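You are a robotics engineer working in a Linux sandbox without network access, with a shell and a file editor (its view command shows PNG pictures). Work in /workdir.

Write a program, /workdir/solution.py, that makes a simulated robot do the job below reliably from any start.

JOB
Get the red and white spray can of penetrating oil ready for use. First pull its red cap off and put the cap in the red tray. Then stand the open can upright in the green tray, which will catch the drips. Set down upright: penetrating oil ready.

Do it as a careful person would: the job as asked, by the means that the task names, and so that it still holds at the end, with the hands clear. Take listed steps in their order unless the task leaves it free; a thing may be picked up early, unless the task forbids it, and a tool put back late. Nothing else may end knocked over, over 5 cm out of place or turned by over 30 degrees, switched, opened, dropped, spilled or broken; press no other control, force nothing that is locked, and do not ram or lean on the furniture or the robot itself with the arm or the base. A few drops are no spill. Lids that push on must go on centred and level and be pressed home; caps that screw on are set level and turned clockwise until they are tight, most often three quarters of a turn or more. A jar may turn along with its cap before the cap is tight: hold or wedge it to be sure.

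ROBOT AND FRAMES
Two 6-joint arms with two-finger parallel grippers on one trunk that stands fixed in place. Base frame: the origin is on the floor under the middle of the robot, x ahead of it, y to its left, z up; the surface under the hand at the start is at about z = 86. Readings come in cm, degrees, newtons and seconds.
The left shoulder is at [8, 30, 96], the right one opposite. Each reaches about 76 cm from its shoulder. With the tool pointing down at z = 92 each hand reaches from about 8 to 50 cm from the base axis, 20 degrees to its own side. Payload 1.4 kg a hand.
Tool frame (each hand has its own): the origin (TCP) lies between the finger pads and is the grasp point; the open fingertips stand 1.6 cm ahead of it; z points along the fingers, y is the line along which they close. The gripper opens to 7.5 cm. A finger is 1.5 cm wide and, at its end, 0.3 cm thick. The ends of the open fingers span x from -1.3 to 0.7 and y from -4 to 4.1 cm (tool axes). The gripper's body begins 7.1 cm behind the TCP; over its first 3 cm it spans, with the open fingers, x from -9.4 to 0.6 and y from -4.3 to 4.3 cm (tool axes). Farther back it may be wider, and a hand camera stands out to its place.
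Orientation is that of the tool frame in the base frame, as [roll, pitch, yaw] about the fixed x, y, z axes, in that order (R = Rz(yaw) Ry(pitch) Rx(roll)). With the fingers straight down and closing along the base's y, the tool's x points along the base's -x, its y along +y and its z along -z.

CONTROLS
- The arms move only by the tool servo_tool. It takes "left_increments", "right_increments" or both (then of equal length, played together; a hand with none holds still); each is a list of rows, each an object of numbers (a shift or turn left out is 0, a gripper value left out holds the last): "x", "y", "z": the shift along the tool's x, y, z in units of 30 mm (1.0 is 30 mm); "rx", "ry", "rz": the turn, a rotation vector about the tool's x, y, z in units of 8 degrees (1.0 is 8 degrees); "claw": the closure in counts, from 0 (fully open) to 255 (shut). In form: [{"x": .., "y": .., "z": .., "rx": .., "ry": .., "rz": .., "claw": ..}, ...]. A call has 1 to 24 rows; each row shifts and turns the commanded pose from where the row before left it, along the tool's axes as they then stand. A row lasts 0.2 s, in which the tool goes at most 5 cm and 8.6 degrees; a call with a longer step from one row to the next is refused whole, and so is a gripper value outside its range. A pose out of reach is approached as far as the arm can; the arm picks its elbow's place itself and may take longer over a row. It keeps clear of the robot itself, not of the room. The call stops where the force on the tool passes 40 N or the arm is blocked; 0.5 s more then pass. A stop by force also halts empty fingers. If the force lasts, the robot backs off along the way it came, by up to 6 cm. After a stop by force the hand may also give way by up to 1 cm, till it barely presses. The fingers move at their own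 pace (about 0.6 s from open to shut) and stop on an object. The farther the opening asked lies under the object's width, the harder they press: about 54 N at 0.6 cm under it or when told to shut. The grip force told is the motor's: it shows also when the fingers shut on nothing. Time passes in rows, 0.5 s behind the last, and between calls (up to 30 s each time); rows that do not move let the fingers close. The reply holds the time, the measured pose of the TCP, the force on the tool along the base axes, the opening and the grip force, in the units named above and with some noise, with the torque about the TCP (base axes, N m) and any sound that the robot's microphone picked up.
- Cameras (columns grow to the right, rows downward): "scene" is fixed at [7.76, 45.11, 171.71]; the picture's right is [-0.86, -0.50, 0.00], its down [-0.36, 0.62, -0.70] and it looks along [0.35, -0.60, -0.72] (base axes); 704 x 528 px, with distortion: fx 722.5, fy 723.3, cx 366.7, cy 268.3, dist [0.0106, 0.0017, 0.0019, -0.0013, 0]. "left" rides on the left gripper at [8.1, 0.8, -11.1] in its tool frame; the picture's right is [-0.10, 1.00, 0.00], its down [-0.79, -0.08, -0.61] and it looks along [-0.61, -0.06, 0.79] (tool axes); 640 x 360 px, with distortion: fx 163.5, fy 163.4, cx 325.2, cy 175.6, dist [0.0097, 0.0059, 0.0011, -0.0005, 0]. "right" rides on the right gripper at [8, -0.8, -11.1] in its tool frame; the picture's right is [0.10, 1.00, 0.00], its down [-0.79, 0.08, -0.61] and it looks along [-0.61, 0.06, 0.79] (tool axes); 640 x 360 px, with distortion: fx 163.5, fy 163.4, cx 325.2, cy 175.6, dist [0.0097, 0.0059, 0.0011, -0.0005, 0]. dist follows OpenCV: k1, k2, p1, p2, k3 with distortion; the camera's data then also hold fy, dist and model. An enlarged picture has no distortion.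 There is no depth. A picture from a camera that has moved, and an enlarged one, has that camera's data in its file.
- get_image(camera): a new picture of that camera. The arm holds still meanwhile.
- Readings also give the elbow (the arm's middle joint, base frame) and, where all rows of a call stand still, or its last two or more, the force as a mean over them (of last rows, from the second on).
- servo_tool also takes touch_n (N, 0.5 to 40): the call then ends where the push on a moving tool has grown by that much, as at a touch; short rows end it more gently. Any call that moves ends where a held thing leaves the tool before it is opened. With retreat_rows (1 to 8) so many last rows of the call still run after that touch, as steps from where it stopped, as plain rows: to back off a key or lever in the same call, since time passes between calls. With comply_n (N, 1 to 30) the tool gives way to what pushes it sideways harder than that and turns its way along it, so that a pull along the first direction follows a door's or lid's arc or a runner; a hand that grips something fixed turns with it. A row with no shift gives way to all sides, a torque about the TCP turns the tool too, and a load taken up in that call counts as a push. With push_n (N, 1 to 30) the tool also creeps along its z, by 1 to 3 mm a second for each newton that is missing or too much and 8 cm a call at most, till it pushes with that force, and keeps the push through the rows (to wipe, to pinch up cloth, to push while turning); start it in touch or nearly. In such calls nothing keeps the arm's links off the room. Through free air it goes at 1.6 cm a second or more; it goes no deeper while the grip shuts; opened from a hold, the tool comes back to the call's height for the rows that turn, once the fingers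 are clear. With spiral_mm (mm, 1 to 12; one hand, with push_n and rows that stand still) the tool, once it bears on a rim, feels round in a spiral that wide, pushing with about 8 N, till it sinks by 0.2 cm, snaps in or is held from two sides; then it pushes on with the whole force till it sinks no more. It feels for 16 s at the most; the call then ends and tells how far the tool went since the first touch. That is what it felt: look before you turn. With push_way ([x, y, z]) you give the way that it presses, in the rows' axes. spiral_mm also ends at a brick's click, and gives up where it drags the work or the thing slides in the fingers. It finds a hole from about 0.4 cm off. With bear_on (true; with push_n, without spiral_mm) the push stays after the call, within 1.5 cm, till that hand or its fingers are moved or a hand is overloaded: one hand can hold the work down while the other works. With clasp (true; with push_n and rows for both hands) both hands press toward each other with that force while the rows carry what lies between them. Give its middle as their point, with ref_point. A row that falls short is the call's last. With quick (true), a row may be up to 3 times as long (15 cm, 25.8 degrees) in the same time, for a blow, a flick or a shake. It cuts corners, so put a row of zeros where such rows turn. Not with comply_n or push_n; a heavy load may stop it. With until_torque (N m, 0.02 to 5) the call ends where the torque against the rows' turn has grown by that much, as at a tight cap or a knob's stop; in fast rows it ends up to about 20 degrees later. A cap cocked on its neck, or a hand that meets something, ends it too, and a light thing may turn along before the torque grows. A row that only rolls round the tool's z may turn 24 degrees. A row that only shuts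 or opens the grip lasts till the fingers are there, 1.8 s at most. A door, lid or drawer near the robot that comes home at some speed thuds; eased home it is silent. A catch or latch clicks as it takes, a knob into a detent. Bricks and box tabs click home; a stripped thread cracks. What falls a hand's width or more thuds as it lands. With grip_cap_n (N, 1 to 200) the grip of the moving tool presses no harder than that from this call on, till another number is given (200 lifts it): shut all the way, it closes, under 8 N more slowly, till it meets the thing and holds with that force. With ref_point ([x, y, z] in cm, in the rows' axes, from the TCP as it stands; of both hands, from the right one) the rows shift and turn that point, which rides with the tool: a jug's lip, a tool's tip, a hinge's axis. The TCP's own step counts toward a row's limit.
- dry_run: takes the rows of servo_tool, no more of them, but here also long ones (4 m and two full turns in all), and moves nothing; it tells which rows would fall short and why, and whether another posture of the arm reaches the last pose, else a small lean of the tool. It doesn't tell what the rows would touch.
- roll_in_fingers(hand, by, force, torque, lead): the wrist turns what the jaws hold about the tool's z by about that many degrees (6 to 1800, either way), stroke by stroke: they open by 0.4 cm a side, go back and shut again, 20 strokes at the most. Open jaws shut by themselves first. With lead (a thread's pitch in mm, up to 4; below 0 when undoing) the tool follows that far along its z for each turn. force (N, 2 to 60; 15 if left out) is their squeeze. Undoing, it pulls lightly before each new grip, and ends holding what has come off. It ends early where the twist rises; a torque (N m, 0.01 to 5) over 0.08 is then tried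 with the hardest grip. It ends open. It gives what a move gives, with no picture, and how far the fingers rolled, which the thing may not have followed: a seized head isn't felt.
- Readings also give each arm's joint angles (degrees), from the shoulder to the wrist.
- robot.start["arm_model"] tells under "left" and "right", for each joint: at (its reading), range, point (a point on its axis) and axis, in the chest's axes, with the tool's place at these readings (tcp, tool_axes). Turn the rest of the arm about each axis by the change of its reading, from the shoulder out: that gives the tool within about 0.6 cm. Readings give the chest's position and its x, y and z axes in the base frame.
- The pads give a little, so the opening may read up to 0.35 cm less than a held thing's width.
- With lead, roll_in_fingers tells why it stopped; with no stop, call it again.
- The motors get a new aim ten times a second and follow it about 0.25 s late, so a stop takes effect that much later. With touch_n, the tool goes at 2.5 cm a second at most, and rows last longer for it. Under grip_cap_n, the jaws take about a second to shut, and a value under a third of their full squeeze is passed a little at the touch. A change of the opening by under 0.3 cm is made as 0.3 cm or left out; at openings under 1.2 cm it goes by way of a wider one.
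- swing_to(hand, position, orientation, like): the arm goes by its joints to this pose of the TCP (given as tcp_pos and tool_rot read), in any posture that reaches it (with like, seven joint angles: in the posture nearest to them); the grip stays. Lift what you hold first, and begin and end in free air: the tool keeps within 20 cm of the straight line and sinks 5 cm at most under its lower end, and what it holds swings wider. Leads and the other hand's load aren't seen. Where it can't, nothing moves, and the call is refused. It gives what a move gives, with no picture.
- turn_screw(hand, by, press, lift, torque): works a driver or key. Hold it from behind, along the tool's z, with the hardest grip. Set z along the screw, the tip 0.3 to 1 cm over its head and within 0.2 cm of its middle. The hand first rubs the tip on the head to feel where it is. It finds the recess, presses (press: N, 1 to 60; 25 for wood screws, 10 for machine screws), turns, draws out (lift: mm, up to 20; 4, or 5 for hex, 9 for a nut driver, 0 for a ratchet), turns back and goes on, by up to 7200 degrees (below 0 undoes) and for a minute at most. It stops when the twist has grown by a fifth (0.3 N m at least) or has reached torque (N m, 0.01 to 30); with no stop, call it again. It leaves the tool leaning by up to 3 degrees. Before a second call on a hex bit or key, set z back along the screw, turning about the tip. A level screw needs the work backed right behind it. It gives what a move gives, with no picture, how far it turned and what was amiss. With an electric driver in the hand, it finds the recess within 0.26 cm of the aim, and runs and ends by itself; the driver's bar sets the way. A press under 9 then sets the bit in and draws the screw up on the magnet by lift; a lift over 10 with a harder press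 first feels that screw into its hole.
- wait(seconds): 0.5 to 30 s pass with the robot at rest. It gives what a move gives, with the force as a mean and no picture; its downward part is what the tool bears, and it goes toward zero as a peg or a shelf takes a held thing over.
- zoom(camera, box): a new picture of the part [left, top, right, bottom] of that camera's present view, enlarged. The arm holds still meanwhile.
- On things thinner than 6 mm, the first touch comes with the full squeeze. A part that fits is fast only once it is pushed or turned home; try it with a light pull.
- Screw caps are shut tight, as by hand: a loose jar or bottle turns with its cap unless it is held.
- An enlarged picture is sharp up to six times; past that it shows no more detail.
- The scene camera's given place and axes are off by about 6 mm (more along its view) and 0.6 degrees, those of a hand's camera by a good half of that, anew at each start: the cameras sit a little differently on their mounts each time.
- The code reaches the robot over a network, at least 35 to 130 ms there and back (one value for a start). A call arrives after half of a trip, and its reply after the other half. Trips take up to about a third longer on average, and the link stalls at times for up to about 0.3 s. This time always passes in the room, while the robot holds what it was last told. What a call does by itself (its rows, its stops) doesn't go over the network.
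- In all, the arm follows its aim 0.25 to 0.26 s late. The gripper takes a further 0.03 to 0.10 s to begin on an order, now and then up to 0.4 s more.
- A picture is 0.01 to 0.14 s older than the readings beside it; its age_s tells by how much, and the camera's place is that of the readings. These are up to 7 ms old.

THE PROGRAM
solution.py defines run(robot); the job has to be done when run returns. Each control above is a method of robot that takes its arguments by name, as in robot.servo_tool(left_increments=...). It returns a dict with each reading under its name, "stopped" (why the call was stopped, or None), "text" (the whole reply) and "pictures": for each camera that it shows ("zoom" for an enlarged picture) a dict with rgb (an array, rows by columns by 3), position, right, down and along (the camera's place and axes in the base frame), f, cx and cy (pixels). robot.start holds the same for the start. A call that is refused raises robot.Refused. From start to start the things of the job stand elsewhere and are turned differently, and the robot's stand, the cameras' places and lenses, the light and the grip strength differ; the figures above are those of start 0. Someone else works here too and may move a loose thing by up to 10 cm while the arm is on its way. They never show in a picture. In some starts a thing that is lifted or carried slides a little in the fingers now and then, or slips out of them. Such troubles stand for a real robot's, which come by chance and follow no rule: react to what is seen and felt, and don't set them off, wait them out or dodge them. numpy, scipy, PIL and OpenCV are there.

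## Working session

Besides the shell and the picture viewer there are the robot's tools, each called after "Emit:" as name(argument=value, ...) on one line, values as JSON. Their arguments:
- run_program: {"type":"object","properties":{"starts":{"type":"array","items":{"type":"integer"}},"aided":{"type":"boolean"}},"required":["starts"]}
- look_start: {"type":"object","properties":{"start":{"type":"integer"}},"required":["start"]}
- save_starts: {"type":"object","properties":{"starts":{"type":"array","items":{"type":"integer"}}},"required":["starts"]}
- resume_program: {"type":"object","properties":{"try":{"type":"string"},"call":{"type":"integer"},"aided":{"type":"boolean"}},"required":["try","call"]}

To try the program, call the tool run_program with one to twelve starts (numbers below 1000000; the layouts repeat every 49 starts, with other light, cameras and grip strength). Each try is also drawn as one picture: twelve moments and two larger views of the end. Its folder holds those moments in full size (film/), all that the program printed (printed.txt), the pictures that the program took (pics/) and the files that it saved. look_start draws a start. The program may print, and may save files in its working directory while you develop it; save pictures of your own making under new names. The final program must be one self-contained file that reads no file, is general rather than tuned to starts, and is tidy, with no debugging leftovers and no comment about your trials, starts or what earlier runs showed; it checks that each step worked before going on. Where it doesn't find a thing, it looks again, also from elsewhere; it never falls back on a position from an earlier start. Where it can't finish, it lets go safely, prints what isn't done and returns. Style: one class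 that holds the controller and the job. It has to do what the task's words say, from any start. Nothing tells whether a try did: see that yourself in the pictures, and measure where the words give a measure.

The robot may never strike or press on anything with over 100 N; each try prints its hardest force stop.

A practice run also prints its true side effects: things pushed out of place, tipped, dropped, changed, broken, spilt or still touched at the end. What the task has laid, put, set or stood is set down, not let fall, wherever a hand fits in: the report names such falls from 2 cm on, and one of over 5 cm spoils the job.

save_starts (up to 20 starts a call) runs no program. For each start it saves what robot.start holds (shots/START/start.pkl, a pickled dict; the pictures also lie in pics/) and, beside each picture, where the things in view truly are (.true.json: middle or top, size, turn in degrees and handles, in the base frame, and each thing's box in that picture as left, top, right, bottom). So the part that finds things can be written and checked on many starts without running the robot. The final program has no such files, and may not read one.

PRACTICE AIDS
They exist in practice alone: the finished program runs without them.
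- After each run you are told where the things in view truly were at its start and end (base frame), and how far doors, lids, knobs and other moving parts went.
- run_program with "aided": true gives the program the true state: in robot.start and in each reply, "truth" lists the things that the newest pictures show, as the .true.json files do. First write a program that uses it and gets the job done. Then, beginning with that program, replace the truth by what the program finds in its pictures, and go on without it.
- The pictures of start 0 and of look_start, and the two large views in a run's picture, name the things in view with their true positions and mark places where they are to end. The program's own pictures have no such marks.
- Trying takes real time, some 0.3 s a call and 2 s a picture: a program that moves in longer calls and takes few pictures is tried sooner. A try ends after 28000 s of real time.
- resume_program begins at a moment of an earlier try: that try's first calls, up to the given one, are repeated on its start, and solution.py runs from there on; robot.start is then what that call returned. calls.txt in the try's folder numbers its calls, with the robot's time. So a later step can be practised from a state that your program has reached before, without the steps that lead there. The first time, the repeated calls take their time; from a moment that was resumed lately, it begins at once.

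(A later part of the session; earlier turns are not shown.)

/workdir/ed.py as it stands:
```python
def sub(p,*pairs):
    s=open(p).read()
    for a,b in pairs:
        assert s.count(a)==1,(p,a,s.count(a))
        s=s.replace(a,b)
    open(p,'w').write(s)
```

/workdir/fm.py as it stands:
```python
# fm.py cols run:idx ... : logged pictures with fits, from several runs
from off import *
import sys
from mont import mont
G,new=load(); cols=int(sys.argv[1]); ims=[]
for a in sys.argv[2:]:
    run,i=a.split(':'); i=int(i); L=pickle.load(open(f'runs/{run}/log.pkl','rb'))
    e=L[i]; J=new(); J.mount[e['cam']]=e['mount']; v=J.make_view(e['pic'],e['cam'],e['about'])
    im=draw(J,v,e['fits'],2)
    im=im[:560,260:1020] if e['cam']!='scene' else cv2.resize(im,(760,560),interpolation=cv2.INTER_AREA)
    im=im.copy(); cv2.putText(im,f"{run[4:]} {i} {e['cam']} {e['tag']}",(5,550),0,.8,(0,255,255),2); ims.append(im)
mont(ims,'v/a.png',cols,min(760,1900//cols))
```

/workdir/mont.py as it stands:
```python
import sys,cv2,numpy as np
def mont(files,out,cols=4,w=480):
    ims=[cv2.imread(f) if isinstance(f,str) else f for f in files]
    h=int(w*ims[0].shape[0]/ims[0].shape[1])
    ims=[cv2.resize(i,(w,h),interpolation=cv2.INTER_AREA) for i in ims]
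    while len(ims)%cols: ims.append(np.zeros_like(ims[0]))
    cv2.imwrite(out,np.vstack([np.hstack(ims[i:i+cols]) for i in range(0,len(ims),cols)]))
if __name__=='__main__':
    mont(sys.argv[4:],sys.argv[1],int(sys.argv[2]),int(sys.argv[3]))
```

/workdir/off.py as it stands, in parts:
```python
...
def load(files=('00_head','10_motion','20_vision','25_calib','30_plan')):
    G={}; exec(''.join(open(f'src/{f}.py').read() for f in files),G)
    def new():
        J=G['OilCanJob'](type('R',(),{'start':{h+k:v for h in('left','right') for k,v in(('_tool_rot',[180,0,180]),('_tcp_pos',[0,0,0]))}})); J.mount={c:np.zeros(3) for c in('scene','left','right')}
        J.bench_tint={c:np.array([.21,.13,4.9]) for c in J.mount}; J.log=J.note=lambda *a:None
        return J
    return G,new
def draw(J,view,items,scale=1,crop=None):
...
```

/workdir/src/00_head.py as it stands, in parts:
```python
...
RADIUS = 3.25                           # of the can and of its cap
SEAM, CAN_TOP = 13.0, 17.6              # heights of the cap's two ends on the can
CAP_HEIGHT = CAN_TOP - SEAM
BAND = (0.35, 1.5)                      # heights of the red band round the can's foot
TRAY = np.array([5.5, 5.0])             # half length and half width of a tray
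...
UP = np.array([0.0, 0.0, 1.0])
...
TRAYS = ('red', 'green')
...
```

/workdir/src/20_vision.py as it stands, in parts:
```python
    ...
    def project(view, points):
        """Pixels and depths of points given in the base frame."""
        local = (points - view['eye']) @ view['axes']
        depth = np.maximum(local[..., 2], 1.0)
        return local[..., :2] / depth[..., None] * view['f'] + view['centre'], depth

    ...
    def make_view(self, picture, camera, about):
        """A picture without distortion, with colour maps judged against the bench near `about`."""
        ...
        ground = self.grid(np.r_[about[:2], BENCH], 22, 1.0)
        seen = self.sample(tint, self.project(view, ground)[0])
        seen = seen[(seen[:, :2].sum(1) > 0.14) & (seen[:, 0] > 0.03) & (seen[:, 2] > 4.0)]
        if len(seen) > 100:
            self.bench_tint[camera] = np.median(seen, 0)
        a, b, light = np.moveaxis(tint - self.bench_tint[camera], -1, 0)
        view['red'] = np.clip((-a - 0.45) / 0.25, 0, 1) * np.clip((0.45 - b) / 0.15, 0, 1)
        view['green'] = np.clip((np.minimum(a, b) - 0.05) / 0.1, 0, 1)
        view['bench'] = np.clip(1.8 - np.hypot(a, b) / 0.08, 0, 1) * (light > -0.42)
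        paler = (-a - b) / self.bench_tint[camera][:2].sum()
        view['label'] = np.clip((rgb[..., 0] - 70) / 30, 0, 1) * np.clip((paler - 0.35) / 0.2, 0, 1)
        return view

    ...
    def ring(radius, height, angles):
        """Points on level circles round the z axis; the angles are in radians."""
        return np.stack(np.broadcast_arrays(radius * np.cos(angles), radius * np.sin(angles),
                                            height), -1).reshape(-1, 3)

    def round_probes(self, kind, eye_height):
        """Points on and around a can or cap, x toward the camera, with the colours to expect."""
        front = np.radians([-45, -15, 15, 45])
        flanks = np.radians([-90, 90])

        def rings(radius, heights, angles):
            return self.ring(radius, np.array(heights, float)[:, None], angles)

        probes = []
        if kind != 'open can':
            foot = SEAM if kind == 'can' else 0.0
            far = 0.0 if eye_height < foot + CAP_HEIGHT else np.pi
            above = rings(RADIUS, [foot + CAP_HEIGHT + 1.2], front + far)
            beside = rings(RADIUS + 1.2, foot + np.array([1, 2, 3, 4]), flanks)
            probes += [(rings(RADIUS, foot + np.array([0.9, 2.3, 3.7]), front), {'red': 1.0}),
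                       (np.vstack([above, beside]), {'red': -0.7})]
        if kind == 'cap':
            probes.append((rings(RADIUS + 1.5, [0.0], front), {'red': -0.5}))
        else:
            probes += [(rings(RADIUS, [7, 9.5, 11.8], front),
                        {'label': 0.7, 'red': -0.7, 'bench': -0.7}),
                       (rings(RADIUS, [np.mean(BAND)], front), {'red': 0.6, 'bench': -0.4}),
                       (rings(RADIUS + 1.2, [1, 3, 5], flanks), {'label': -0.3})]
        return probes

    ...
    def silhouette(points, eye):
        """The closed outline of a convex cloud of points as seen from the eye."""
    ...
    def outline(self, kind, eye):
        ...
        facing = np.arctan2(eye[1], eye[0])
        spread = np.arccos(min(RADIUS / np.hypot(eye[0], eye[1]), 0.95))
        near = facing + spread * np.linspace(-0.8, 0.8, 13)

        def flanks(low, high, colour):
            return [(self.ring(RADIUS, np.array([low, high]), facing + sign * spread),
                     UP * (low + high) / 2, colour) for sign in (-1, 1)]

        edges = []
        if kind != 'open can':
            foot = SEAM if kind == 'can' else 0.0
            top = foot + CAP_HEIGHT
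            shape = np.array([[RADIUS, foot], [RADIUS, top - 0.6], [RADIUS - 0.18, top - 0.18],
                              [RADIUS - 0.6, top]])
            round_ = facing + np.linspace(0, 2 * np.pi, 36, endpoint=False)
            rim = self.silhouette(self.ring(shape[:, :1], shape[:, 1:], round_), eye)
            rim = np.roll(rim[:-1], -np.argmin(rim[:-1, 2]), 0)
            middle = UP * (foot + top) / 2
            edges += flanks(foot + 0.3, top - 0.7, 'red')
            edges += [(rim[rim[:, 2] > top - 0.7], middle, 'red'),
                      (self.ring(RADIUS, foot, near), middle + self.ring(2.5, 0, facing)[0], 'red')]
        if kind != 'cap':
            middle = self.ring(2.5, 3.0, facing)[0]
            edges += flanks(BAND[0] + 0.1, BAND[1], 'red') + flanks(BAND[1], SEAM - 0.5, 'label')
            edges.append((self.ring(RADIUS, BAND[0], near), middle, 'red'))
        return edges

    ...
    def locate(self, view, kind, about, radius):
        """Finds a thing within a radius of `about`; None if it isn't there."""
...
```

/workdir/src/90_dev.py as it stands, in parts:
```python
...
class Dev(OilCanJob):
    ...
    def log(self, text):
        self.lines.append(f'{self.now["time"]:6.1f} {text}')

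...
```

View /workdir/runs/019_start17/film.png

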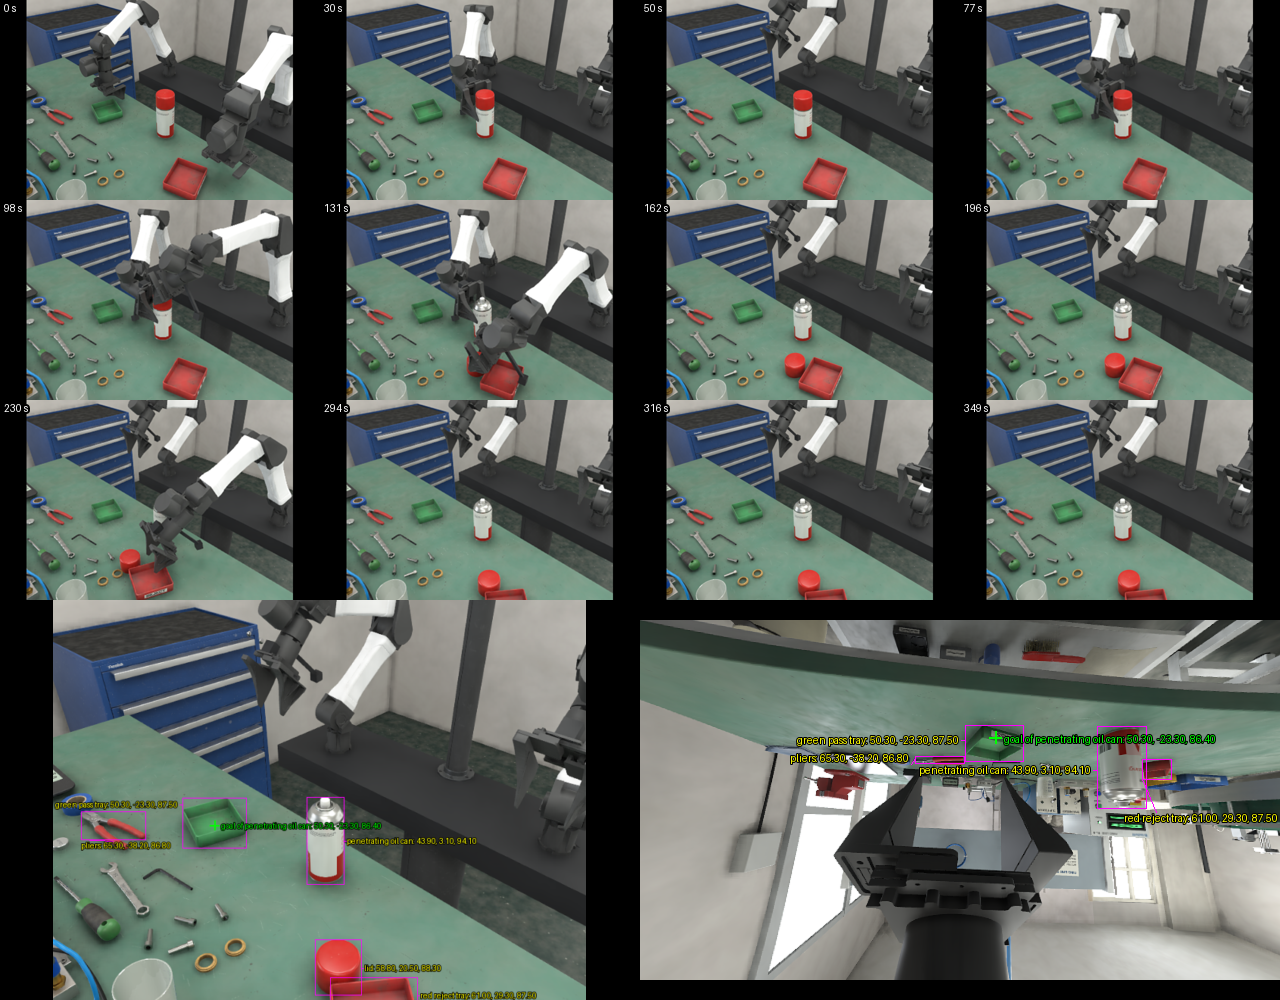

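```bash
cd /workdir && f=runs/019_start17/log.txt; sed -n '178,370p' $f | grep -E "#|fetch|SETBACK|put" | grep -vE "scene (green|open can)|right (open|green)" | cut -c1-150 | head -70; python fm.py 3 019_start17:34 019_start17:35 019_start17:37 019_start17:38 019_start13:33 019_start13:34
```

```text
 161.9   #37 scene red [54.41 20.99 86.  ] up [-0. -0.] seen 0.47 score 0.83 err [ 0.01 -0.31 -0.  ]
 161.9   #37 scene cap [56.91 12.3  86.  ] up [ 0. -0.] seen 0.86 score 0.81 err [ 0.01 -0.4  -0.  ]
 161.9 fetch cap pitch 42.0 heading -25.0 score 0.18
 165.3   #38 left lying cap [45.54 22.28 89.43] up [ 2.  -0.1] seen 0.35 score 0.8 err [-11.36   9.58   3.43]
 165.3 SETBACK the cap is not where it was
 173.0   #39 scene red [54.41 20.99 86.  ] up [-0. -0.] seen 0.47 score 0.83 err [ 0.01 -0.31 -0.  ]
 173.0   #39 scene cap [56.91 12.3  86.  ] up [ 0. -0.] seen 0.86 score 0.82 err [ 0.01 -0.4  -0.  ]
 173.0 fetch cap pitch 42.0 heading -25.0 score 0.18
 176.3   #40 left lying cap [45.04 22.27 89.48] up [1.4 1. ] seen 0.34 score 0.82 err [-11.86   9.57   3.48]
 176.3 SETBACK the cap is not where it was
 185.3   #41 scene red [54.41 20.99 86.  ] up [-0. -0.] seen 0.47 score 0.83 err [ 0.01 -0.31 -0.  ]
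 185.3   #41 scene cap [56.91 12.3  86.  ] up [ 0. -0.] seen 0.86 score 0.81 err [ 0.01 -0.4  -0.  ]
 185.3 fetch cap pitch 42.0 heading -25.0 score 0.18
 188.5   #42 left lying cap [45.07 22.29 89.51] up [1.5 1. ] seen 0.33 score 0.82 err [-11.83   9.59   3.51]
 188.5 SETBACK the cap is not where it was
 196.2   #43 scene red [54.41 20.99 86.  ] up [-0. -0.] seen 0.47 score 0.83 err [ 0.01 -0.31 -0.  ]
 196.2   #43 scene cap [56.91 12.3  86.  ] up [ 0. -0.] seen 0.86 score 0.82 err [ 0.01 -0.4  -0.  ]
 196.2 fetch cap pitch 42.0 heading -25.0 score 0.18
 199.5   #44 left lying cap [45.12 22.26 89.38] up [1.6 0.6] seen 0.34 score 0.82 err [-11.78   9.56   3.38]
 199.5 SETBACK the cap is not where it was
 207.2   #45 scene red [54.41 20.99 86.  ] up [-0. -0.] seen 0.47 score 0.83 err [ 0.01 -0.31 -0.  ]
 207.2   #45 scene cap [56.91 12.3  86.  ] up [ 0. -0.] seen 0.86 score 0.81 err [ 0.01 -0.4  -0.  ]
 207.2 fetch cap pitch 42.0 heading -25.0 score 0.18
 210.5   #46 left cap [57.33 12.54 84.72] up [ 1.1 -0.1] seen 0.59 score 0.74 err [ 0.43 -0.16 -1.28]
 212.8   #47 left cap [57.36 12.52 85.06] up [ 1.4 -0.5] seen 0.53 score None err [ 0.46 -0.18 -0.94]
 214.4   #48 left cap [57.43 12.52 85.17] up [ 1.5 -1. ] seen 0.60 score None err [ 0.53 -0.18 -0.83]
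 215.7   #49 left cap [57.54 12.25 85.17] up [ 1.5 -1.5] seen 0.69 score None err [ 0.54 -0.05 -0.83]
 216.9   #50 left cap [57.74 11.96 85.21] up [ 1.6 -1.7] seen 0.67 score None err [ 0.44 -0.04 -0.79]
 218.2   #51 left cap [57.8  11.86 85.24] up [ 1.5 -1.5] seen 0.62 score None err [ 0.4   0.06 -0.76]
 219.4   #52 left cap [57.69 11.72 85.32] up [ 1.6 -1.5] seen 0.45 score None err [-0.41  0.72 -0.68]
 220.7   #53 left cap [57.69 11.74 85.34] up [ 1.7 -1.5] seen 0.44 score None err [-1.01  1.14 -0.66]
 226.9 SETBACK the fingers missed the cap
 237.6   #54 scene red [61.25 14.95 86.  ] up [ 0. -0.] seen 0.61 score 0.84 err [ 0.05 -0.25 -0.  ]
 237.6   #54 scene cap [60.63  4.51 86.  ] up [-0.  0.] seen 0.30 score 0.75 err 
 242.6   #55 right cap [61.99  6.35 87.07] up [-1.1  3.3] seen 0.77 score 0.78 err 
 242.6 fetch cap pitch 42.0 heading -40.0 score -0.21
 246.0   #56 left cap [61.61  5.33 84.62] up [ 1.8 -0.1] seen 0.47 score 0.78 err [ 0.41 -0.47 -1.38]
 248.5   #57 left cap [61.69  5.48 85.05] up [ 1.8 -0.4] seen 0.50 score None err [ 0.49 -0.32 -0.95]
 250.1   #58 left cap [61.86  5.26 85.04] up [ 2.8 -1. ] seen 0.70 score None err [ 0.66 -0.54 -0.96]
 251.4   #59 left cap [61.65  5.5  85.29] up [ 2.2 -0.6] seen 0.82 score None err [ 0.45 -0.3  -0.71]
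 252.6   #60 left cap [61.52  5.45 85.36] up [ 2.4 -0.6] seen 0.76 score None err [ 0.32 -0.25 -0.64]
 253.9   #61 left cap [61.41  5.19 85.43] up [ 2.3 -0.8] seen 0.76 score None err [ 0.31 -0.21 -0.57]
 263.7   #62 left cap [61.78  5.28 92.27] up [ 3.2 -1.4] seen 0.68 score None err [ 0.38 -0.02 -0.53] tilt 2
 263.7   #63 scene red [58.6   9.17 86.  ] up [ 0. -0.] seen 0.44 score 0.94 err [-4.8  -4.83 -6.8 ] tilt 2
 263.7 put left 0.40 at -40.0
 265.6   #64 left cap [54.94 11.91 91.07] up [1.4 0.3] seen 0.70 score None err [ 0.54  0.21 -0.53] tilt 1
 265.6   #64 left red [58.62 20.74 89.24] up [2.  0.3] seen 0.33 score 0.56 err [ 2.22  0.44 -2.26] tilt 1
 268.4   #65 left cap [58.77 20.63 94.92] up [0.1 1.1] seen 0.73 score None err [ 0.67 -0.07 -0.68] tilt 4
 268.4   #65 left red [58.62 20.74 89.24] up [2.  0.3] seen 0.00 score None err [-1.58 -8.56 -6.16] tilt 4
 268.4 SETBACK the red tray has been moved
 294.3   #66 scene red [60.58 22.64 86.  ] up [-0.  0.] seen 0.08 score 0.43 err [-0.42 -6.66 -0.  ]
 299.1   #67 right red [ 83.89 -35.11  79.07] up [-0.9  2.2] seen 0.30 score 0.52 err [ 22.89 -64.41  -6.93]
 304.4   #68 left red [61.64 29.71 83.5 ] up [2.5 6.4] seen 0.87 score 0.85 err [ 0.64  0.41 -2.5 ]
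 304.4   #66 scene cap [58.77 20.13 86.  ] up [ 0. -0.] seen 0.79 score 0.99 err [-0.03 -0.37 -0.  ]
 304.4 fetch cap pitch 42.0 heading 10.0 score 0.74
 308.0   #69 left lying cap [52.36 26.31 87.75] up [2.3 0.6] seen 0.31 score 0.88 err [-6.44  5.81  1.75]
 308.0 SETBACK the cap is not where it was
 316.1   #70 scene red [60.56 22.55 86.  ] up [0. 0.] seen 0.08 score 0.43 err [-0.44 -6.75 -0.  ]
 321.0   #71 right red [ 82.96 -35.12  79.43] up [-1.6  2.5] seen 0.27 score 0.51 err [ 21.96 -64.42  -6.57]
 326.6   #72 left red [61.77 29.73 83.44] up [2.2 6.4] seen 0.87 score 0.87 err [ 0.77  0.43 -2.56]
 326.6   #70 scene cap [58.77 20.13 86.  ] up [ 0. -0.] seen 0.79 score 0.99 err [-0.03 -0.37 -0.  ]
 326.6 fetch cap pitch 42.0 heading 10.0 score 0.74
 330.4   #73 left lying cap [52.37 26.21 87.75] up [2.2 0.6] seen 0.31 score 0.88 err [-6.43  5.71  1.75]
 330.4 SETBACK the cap is not where it was
```

View /workdir/v/a.png

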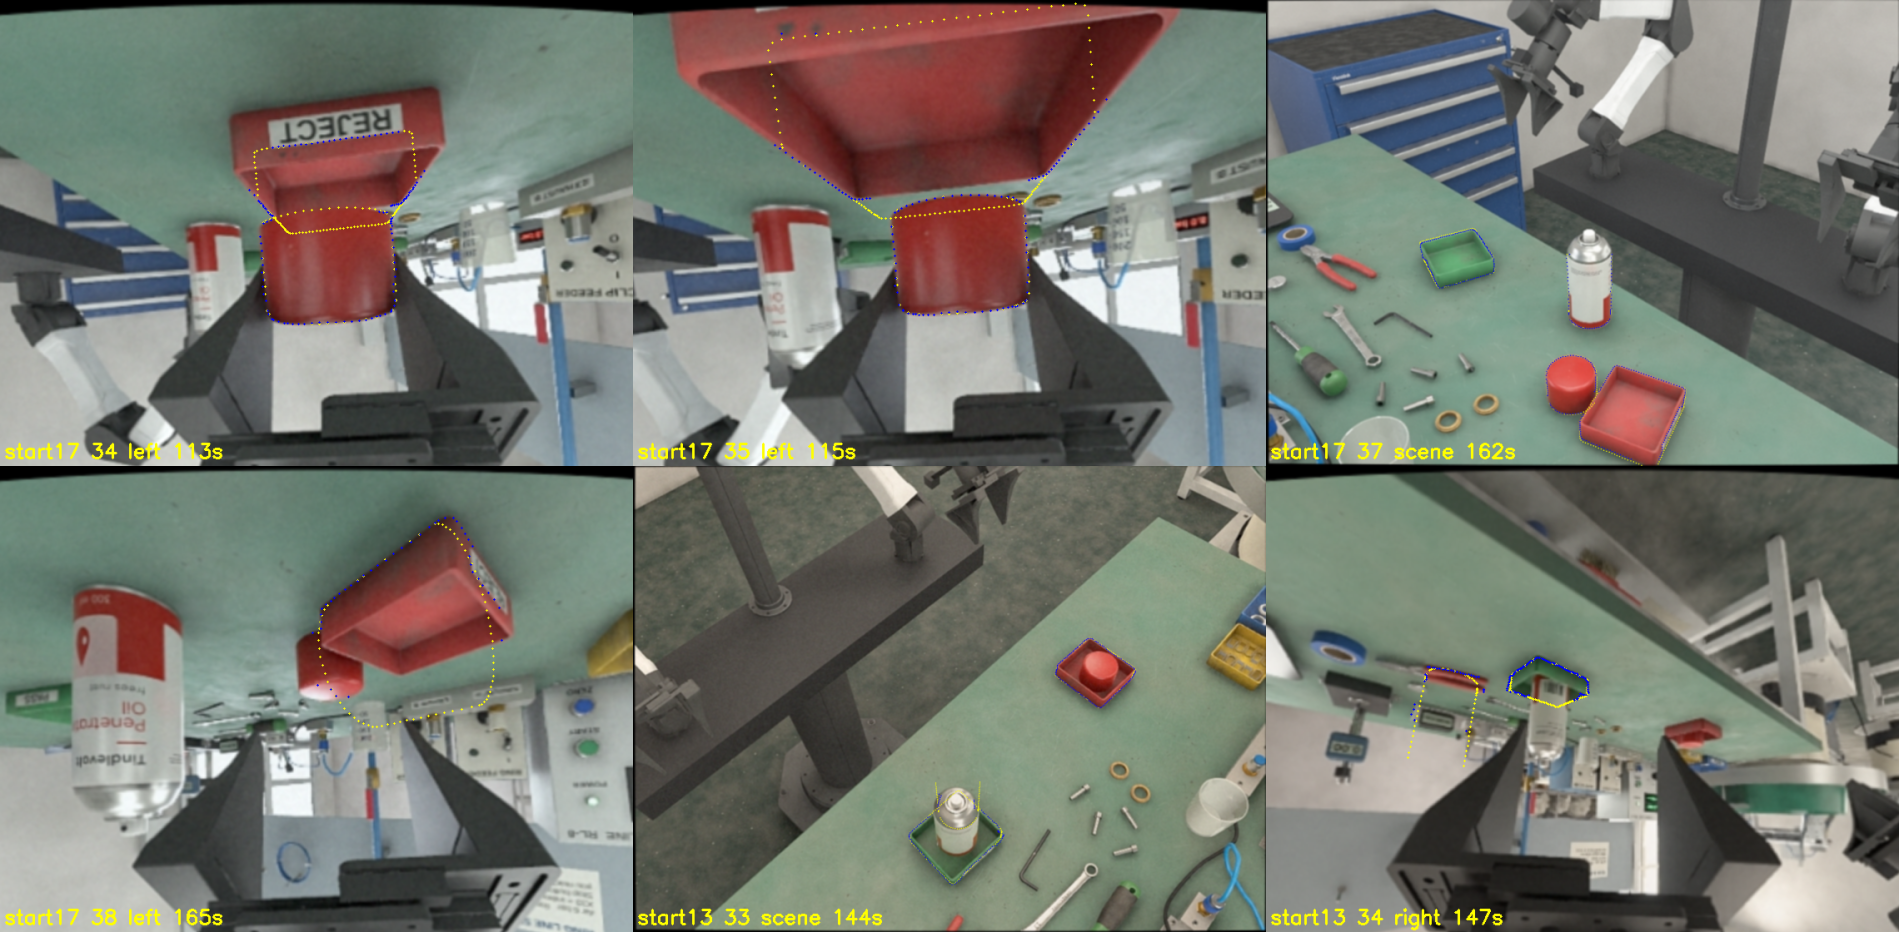

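```bash
cd /workdir && nproc && python - <<'E'
from off import *
from mont import mont
G,new=load(); ims=[]
for run,i in (('019_start13',33),('019_start21',-3),('019_start27',-3),('016_start22',34),('019_start20',-1),('019_start26',-1)):
    L=pickle.load(open(f'runs/{run}/log.pkl','rb'))
    e=L[i] if i>=0 else [x for x in L if x['cam']=='scene'][-1]
    J=new(); v=J.make_view(e['pic'],'scene',G['MIDDLE'])
    t=[t for t in e['truth'] if t['name']=='penetrating oil can'][0]; p=np.array(t['centre'])
    c=J.project(v,p)[0]; print(run,v['eye'],p,[(k,round(f['score'],2),round(f['seen'],2)) for k,f in e['fits']])
    crop=lambda im:cv2.resize(cv2.getRectSubPix(im,(150,150),(float(c[0]),float(c[1]))),None,fx=2.1,fy=2.1,interpolation=cv2.INTER_CUBIC)
    ims.append((crop(v['rgb'][...,::-1].astype('u1')),crop((np.dstack([v['label'],v['green'],v['red']])*255).astype('u1'))))
mont([a for a,b in ims]+[b for a,b in ims],'v/a.png',6,315)
print(t)
E
```

```text
2
019_start13 [ 79.03 -32.89 173.96] [ 58.8 -11.4  94.5] [('open can', np.float64(0.48), np.float64(0.08)), ('red', np.float64(1.0), np.float64(0.99)), ('green', np.float64(0.33), np.float64(0.66))]
019_start21 [ 59.67 -49.4  169.45] [44.5 -6.7 94.5] [('open can', np.float64(0.7), np.float64(0.55)), ('red', np.float64(0.97), np.float64(0.61)), ('green', np.float64(0.35), np.float64(0.61))]
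019_start27 [ 74.53 -42.22 163.65] [ 44.2 -17.1  94.5] [('open can', np.float64(0.74), np.float64(0.23)), ('red', np.float64(0.94), np.float64(0.86)), ('green', np.float64(0.43), np.float64(0.76))]
016_start22 [ 35.08  55.2  165.63] [ 60.4 -15.4  94.5] [('open can', np.float64(0.88), np.float64(0.79)), ('red', np.float64(0.99), np.float64(0.79)), ('green', np.float64(0.5), np.float64(0.78))]
019_start20 [111.6    8.55 156.05] [ 61.8 -17.8  94.5] [('open can', np.float64(0.74), np.float64(0.9)), ('red', np.float64(1.0), np.float64(1.0)), ('green', np.float64(0.46), np.float64(0.74))]
019_start26 [105.77   5.61 153.55] [ 43.6 -29.5  94.5] [('open can', np.float64(0.86), np.float64(0.48)), ('red', np.float64(1.0), np.float64(1.0)), ('green', np.float64(0.5), np.float64(0.65))]
{'name': 'penetrating oil can', 'centre': [43.6, -29.5, 94.5], 'size': [6.6, 6.6, 16.2], 'yaw': 129.0, 'tilt': 0, 'foot_top_z': [86.4, 102.5]}
```

View /workdir/v/a.png

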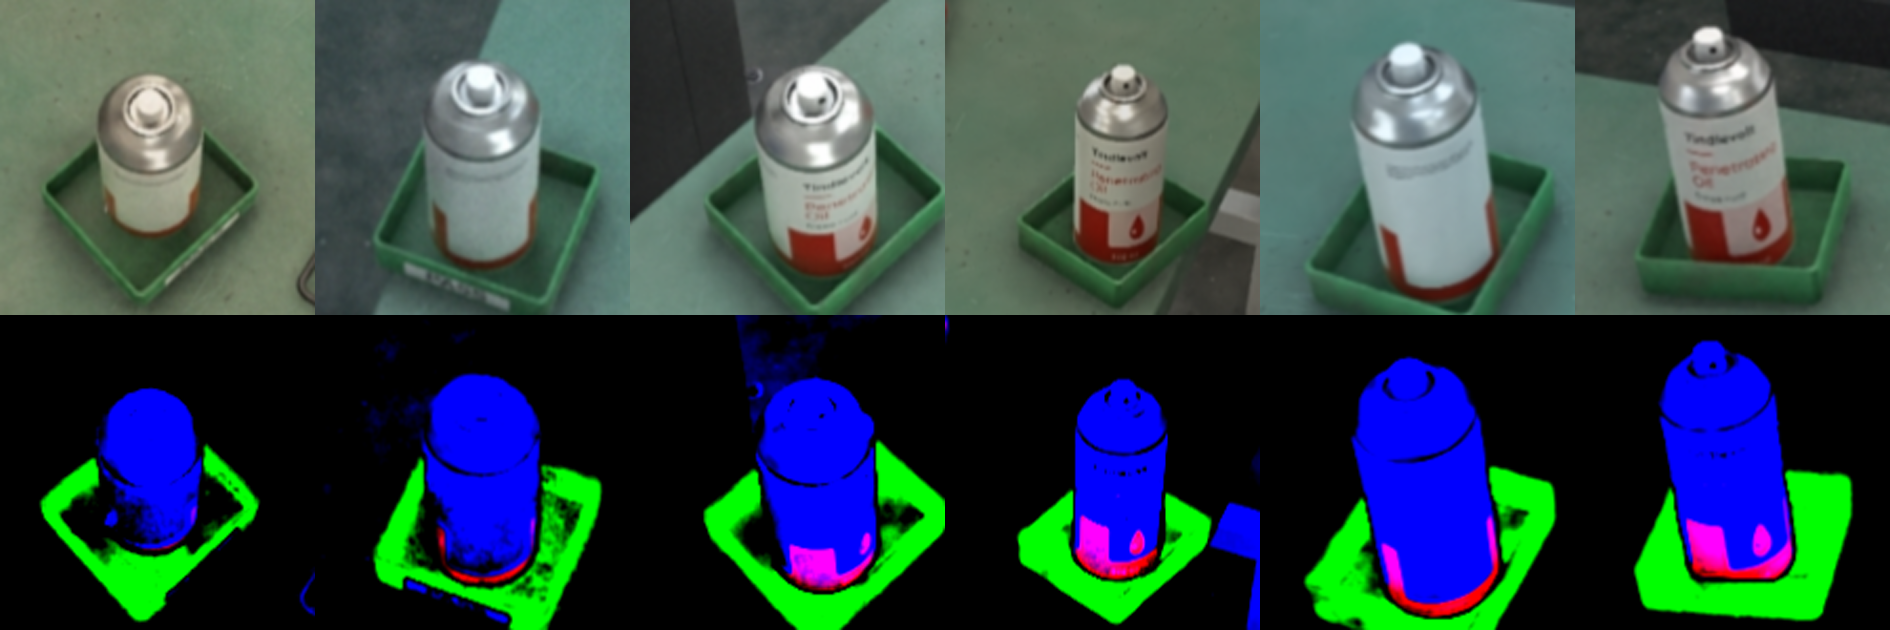

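```bash
cd /workdir && cp -r src src_v2 && python - <<'E'
from ed import sub
sub('src/00_head.py',('''BAND = (0.35, 1.5) ''','''DOME = np.array([[3.3, 13.0], [2.9, 13.7], [2.2, 14.4], [1.5, 14.9], [0.7, 15.9]])  # radius, height
BAND = (0.35, 1.5) '''))
sub('src/20_vision.py',('''        view['bench'] = np.clip(1.8''','''        for colour in TRAYS:                            # the trays bear white labels
            view[colour] = np.maximum(view[colour], ndimage.binary_fill_holes(view[colour] > 0.9))
        view['bench'] = np.clip(1.8'''),
('''        if kind == 'cap':
            probes.append((rings(RADIUS + 1.5''','''        elif eye_height > CAN_TOP:
            around = np.vstack([rings(RADIUS + 1.2, [9, 12], flanks), rings(2.5, [CAN_TOP], front + np.pi)])
            probes += [(rings(1.8, [14.0], np.r_[front, front + np.pi]), {'label': 0.4, 'red': -0.4}),
                       (around, {'label': -0.4})]
        if kind == 'cap':
            probes.append((rings(RADIUS + 1.5'''),
('''        edges = []
        if kind != 'open can':
            foot = SEAM if kind == 'can' else 0.0
            top = foot + CAP_HEIGHT
            shape = np.array([[RADIUS, foot], [RADIUS, top - 0.6], [RADIUS - 0.18, top - 0.18],
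                              [RADIUS - 0.6, top]])
            round_ = facing + np.linspace(0, 2 * np.pi, 36, endpoint=False)
            rim = self.silhouette(self.ring(shape[:, :1], shape[:, 1:], round_), eye)
            rim = np.roll(rim[:-1], -np.argmin(rim[:-1, 2]), 0)
            middle = UP * (foot + top) / 2
            edges += flanks(foot + 0.3, top - 0.7, 'red')
            edges += [(rim[rim[:, 2] > top - 0.7], middle, 'red'),
                      (self.ring(RADIUS, foot, near), middle + self.ring(2.5, 0, facing)[0], 'red')]
''','''        def crest(profile, colour):
            shape = np.vstack([[RADIUS, 0.0], profile])
            round_ = facing + np.arange(36) * np.pi / 18
            rim = self.silhouette(self.ring(shape[:, :1], shape[:, 1:], round_), eye)[:-1]
            rim = np.roll(rim, -np.argmin(rim[:, 2]), 0)
            return rim[rim[:, 2] > 0], UP * (profile[0, 1] - 1.5), colour

        edges = []
        if kind != 'open can':
            foot = SEAM if kind == 'can' else 0.0
            top = foot + CAP_HEIGHT
            edges += flanks(foot + 0.3, top - 0.7, 'red')
            edges += [crest([RADIUS, top] - np.array([[0, 0.6], [0.18, 0.18], [0.6, 0]]), 'red'),
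                      (self.ring(RADIUS, foot, near), self.ring(2.5, top - 2, facing)[0], 'red')]
        elif eye[2] > CAN_TOP:
            edges.append(crest(DOME, 'label'))
'''))
E
cat > t_loc.py <<'E'
# t_loc.py scene|hand RUNGLOB... : locate on logged pictures against truth
from off import *
import sys,glob,time
from multiprocessing import Pool
G,new=load(); NAME={'can':'penetrating oil can','open can':'penetrating oil can','cap':'lid','red':'red reject tray','green':'green pass tray'}
def T(e,k):
    t=[t for t in e['truth'] or [] if t['name']==NAME[k]]
    return (np.array(t[0]['centre'])-[0,0,t[0]['size'][2]/2],t[0]) if t else (None,None)
def scene(run):
    L=pickle.load(open(run+'/log.pkl','rb')); out=[]; off=None; capped=True; prev=None
    for i,e in enumerate(L):
        if e['cam']!='scene': continue
        R=e['read']; parked=R['left_tcp_pos'][0]<28 and R['right_tcp_pos'][0]<28
        can=T(e,'can')[0]; lid=T(e,'cap')[0]
        if can is None: continue
        capped=lid is not None and np.linalg.norm(lid-can-[0,0,13])<.6
        key=(parked,tuple(can.round(0)),capped,tuple(np.round(R['left_tcp_pos'],-1)),tuple(np.round(R['right_tcp_pos'],-1)))
        if key==prev: continue
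        prev=key
        J=new(); v=J.make_view(e['pic'],'scene',G['MIDDLE'])
        for k in ('can' if capped else 'open can','red','green'):
            p,t=T(e,k)
            if p is None or (not parked and k=='red'): continue
            if parked: f=J.locate(v,k,G['MIDDLE'],45)
            else: f=J.locate(v,k,np.r_[p[:2]+[1,-1],max(p[2],86) if p[2]>87 else 86],6 if 'can' in k else 14)
            if f is None: out.append((run[5:],i,k,parked,None,0,0)); continue
            d=(f['place']-p)[:2]
            if off is None: off=d
            out.append((run[5:],i,k,parked,np.linalg.norm(d-off),f['score'],f['seen']))
    return out
if __name__=='__main__':
    runs=sorted(sum((glob.glob(f'runs/{a}*') for a in sys.argv[1:]),[]))
    res=sum(Pool(2).map(scene,runs),[]); pickle.dump(res,open('v/res.pkl','wb'))
    for k in NAME:
        for parked in (True,False):
            r=[x for x in res if x[2]==k and x[3]==parked]; g=np.array([x[4:] for x in r if x[4] is not None and x[4]<1.3])
            if not r: continue
            print(k,'parked' if parked else 'glance',len(r),'good',len(g),'err50/90',np.percentile(g[:,0],[50,90]),'score min/5%',np.percentile(g[:,1],[0,5]),'seen',np.percentile(g[:,2],[0,5,50]),'sum',np.percentile(g[:,1]+g[:,2],[0,5]))
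            print('    ',' '.join(f'{x[0]}:{x[1]}({x[4] if x[4] is None else round(x[4],1)},{x[5]:.2f},{x[6]:.2f})' for x in r if x[4] is None or x[4]>=1.3))
E
time python t_loc.py 016 017 018 019
```

```text
can parked 31 good 31 err50/90 [0.   0.06] score min/5% [0.49 0.79] seen [0.39 0.72 0.89] sum [0.88 1.58]
     
can glance 87 good 81 err50/90 [0.05 0.17] score min/5% [0.44 0.5 ] seen [0.39 0.42 0.83] sum [0.87 0.95]
     017_start12:18(None,0.00,0.00) 017_start3:37(None,0.00,0.00) 019_start19:11(None,0.00,0.00) 019_start19:16(None,0.00,0.00) 019_start21:27(2.2,0.46,0.18) 019_start27:16(3.2,0.45,0.19)
open can parked 40 good 28 err50/90 [0.33 0.73] score min/5% [0.49 0.65] seen [0.18 0.31 0.67] sum [0.67 1.07]
     018_start14:47(1.6,0.94,0.62) 019_start13:33(None,0.00,0.00) 019_start13:38(None,0.00,0.00) 019_start13:43(1.3,0.48,0.16) 019_start13:48(None,0.00,0.00) 019_start13:58(None,0.00,0.00) 019_start13:63(None,0.00,0.00) 019_start13:68(None,0.00,0.00) 019_start13:73(None,0.00,0.00) 019_start13:78(None,0.00,0.00) 019_start15:34(1.5,0.97,0.67) 019_start26:40(1.6,0.86,0.44)
open can glance 91 good 68 err50/90 [0.18 0.7 ] score min/5% [0.37 0.52] seen [0.22 0.38 0.6 ] sum [0.7 0.9]
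     016_start22:23(None,0.00,0.00) 017_start12:26(None,0.00,0.00) 017_start12:29(None,0.00,0.00) 017_start5:24(4.8,0.28,0.18) 019_start13:24(None,0.00,0.00) 019_start13:27(None,0.00,0.00) 019_start13:36(None,0.00,0.00) 019_start13:41(None,0.00,0.00) 019_start13:46(None,0.00,0.00) 019_start13:51(None,0.00,0.00) 019_start13:56(None,0.00,0.00) 019_start13:61(None,0.00,0.00) 019_start13:66(None,0.00,0.00) 019_start13:71(None,0.00,0.00) 019_start13:76(None,0.00,0.00) 019_start19:24(None,0.00,0.00) 019_start19:27(None,0.00,0.00) 019_start19:33(None,0.00,0.00) 019_start21:35(None,0.00,0.00) 019_start21:38(None,0.00,0.00) 019_start21:43(1.7,0.40,0.16) 019_start21:45(None,0.00,0.00) 019_start27:27(None,0.00,0.00)
red parked 66 good 65 err50/90 [0.25 0.41] score min/5% [0.83 0.91] seen [0.47 0.51 0.91] sum [1.29 1.42]
     019_start17:66(None,0.00,0.00)
green parked 69 good 67 err50/90 [0.34 0.48] score min/5% [0.3  0.32] seen [0.5  0.6  0.76] sum [0.9  0.94]
     019_start15:2(1.4,0.95,0.80) 019_start15:34(1.6,0.54,0.59)
green glance 177 good 156 err50/90 [0.29 0.7 ] score min/5% [0.26 0.31] seen [0.17 0.33 0.79] sum [0.43 0.73]
     016_start22:10(None,0.00,0.00) 016_start22:23(None,0.00,0.00) 017_start14:10(None,0.00,0.00) 017_start14:20(None,0.00,0.00) 017_start2:36(None,0.00,0.00) 017_start5:10(None,0.00,0.00) 017_start5:24(None,0.00,0.00) 017_start5:37(None,0.00,0.00) 018_start14:10(None,0.00,0.00) 018_start14:20(None,0.00,0.00) 018_start14:36(None,0.00,0.00) 019_start13:32(None,0.00,0.00) 019_start15:3(1.5,0.86,0.63) 019_start15:10(1.3,0.70,0.53) 019_start15:15(1.5,0.96,0.63) 019_start15:23(1.3,0.96,0.72) 019_start15:26(1.3,0.96,0.72) 019_start15:33(1.4,0.81,0.61) 019_start19:33(None,0.00,0.00) 019_start21:21(None,0.00,0.00) 019_start23:11(None,0.00,0.00)
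real	0m17.753s
user	0m33.496s
sys	0m1.023s
```

```bash
cd /workdir && cat > sv.py <<'E'
# sv.py run:idx:kind ... : scene crops, truth-centred, with a fresh local fit and the colour maps
from t_loc import *
from mont import mont
ims=[]
for a in sys.argv[1:]:
    run,i,k=a.split(':'); k=k.replace('_',' '); e=pickle.load(open(f'runs/{run}/log.pkl','rb'))[int(i)]
    J=new(); J.mount[e['cam']]=e['mount']; v=J.make_view(e['pic'],e['cam'],G['MIDDLE']); p,t=T(e,k)
    fits=[]; J.note=lambda view,thing,score:fits.append(thing)
    J.locate(v,k,np.r_[p[:2],p[2] if p[2]>87 else 86],6); f=fits[-1]
    c=J.project(v,p+[0,0,7 if 'can' in k else 1])[0]; im=draw(J,v,[(f['kind'],f)],2)
    A=cv2.getRectSubPix(im,(315,315),(float(2*c[0]),float(2*c[1]))); cv2.putText(A,f"{a[4:]} {f['score']:.2f} {f['seen']:.2f}",(2,12),0,.42,(0,255,255),1)
    B=cv2.getRectSubPix(cv2.resize((np.dstack([v['label'],v['green'],v['red']])*255).astype('u1'),None,fx=2,fy=2),(315,315),(float(2*c[0]),float(2*c[1])))
    ims.append(np.vstack([A,B])); print(a,f['place']-p)
cv2.imwrite('v/a.png',np.hstack(ims))
E
python sv.py 019_start13:33:open_can 018_start14:47:open_can 019_start15:34:open_can 019_start26:40:open_can 019_start21:43:open_can 019_start19:33:open_can
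```

```text
019_start13:33:open_can [-2.55  2.66 -0.4 ]
018_start14:47:open_can [-1.41 -1.24 -0.4 ]
019_start15:34:open_can [-0.55 -3.19 -0.4 ]
019_start26:40:open_can [-2.05 -1.3  -0.4 ]
019_start21:43:open_can [ 0.11  2.18 -0.  ]
019_start19:33:open_can [1.39 0.45 0.  ]
```

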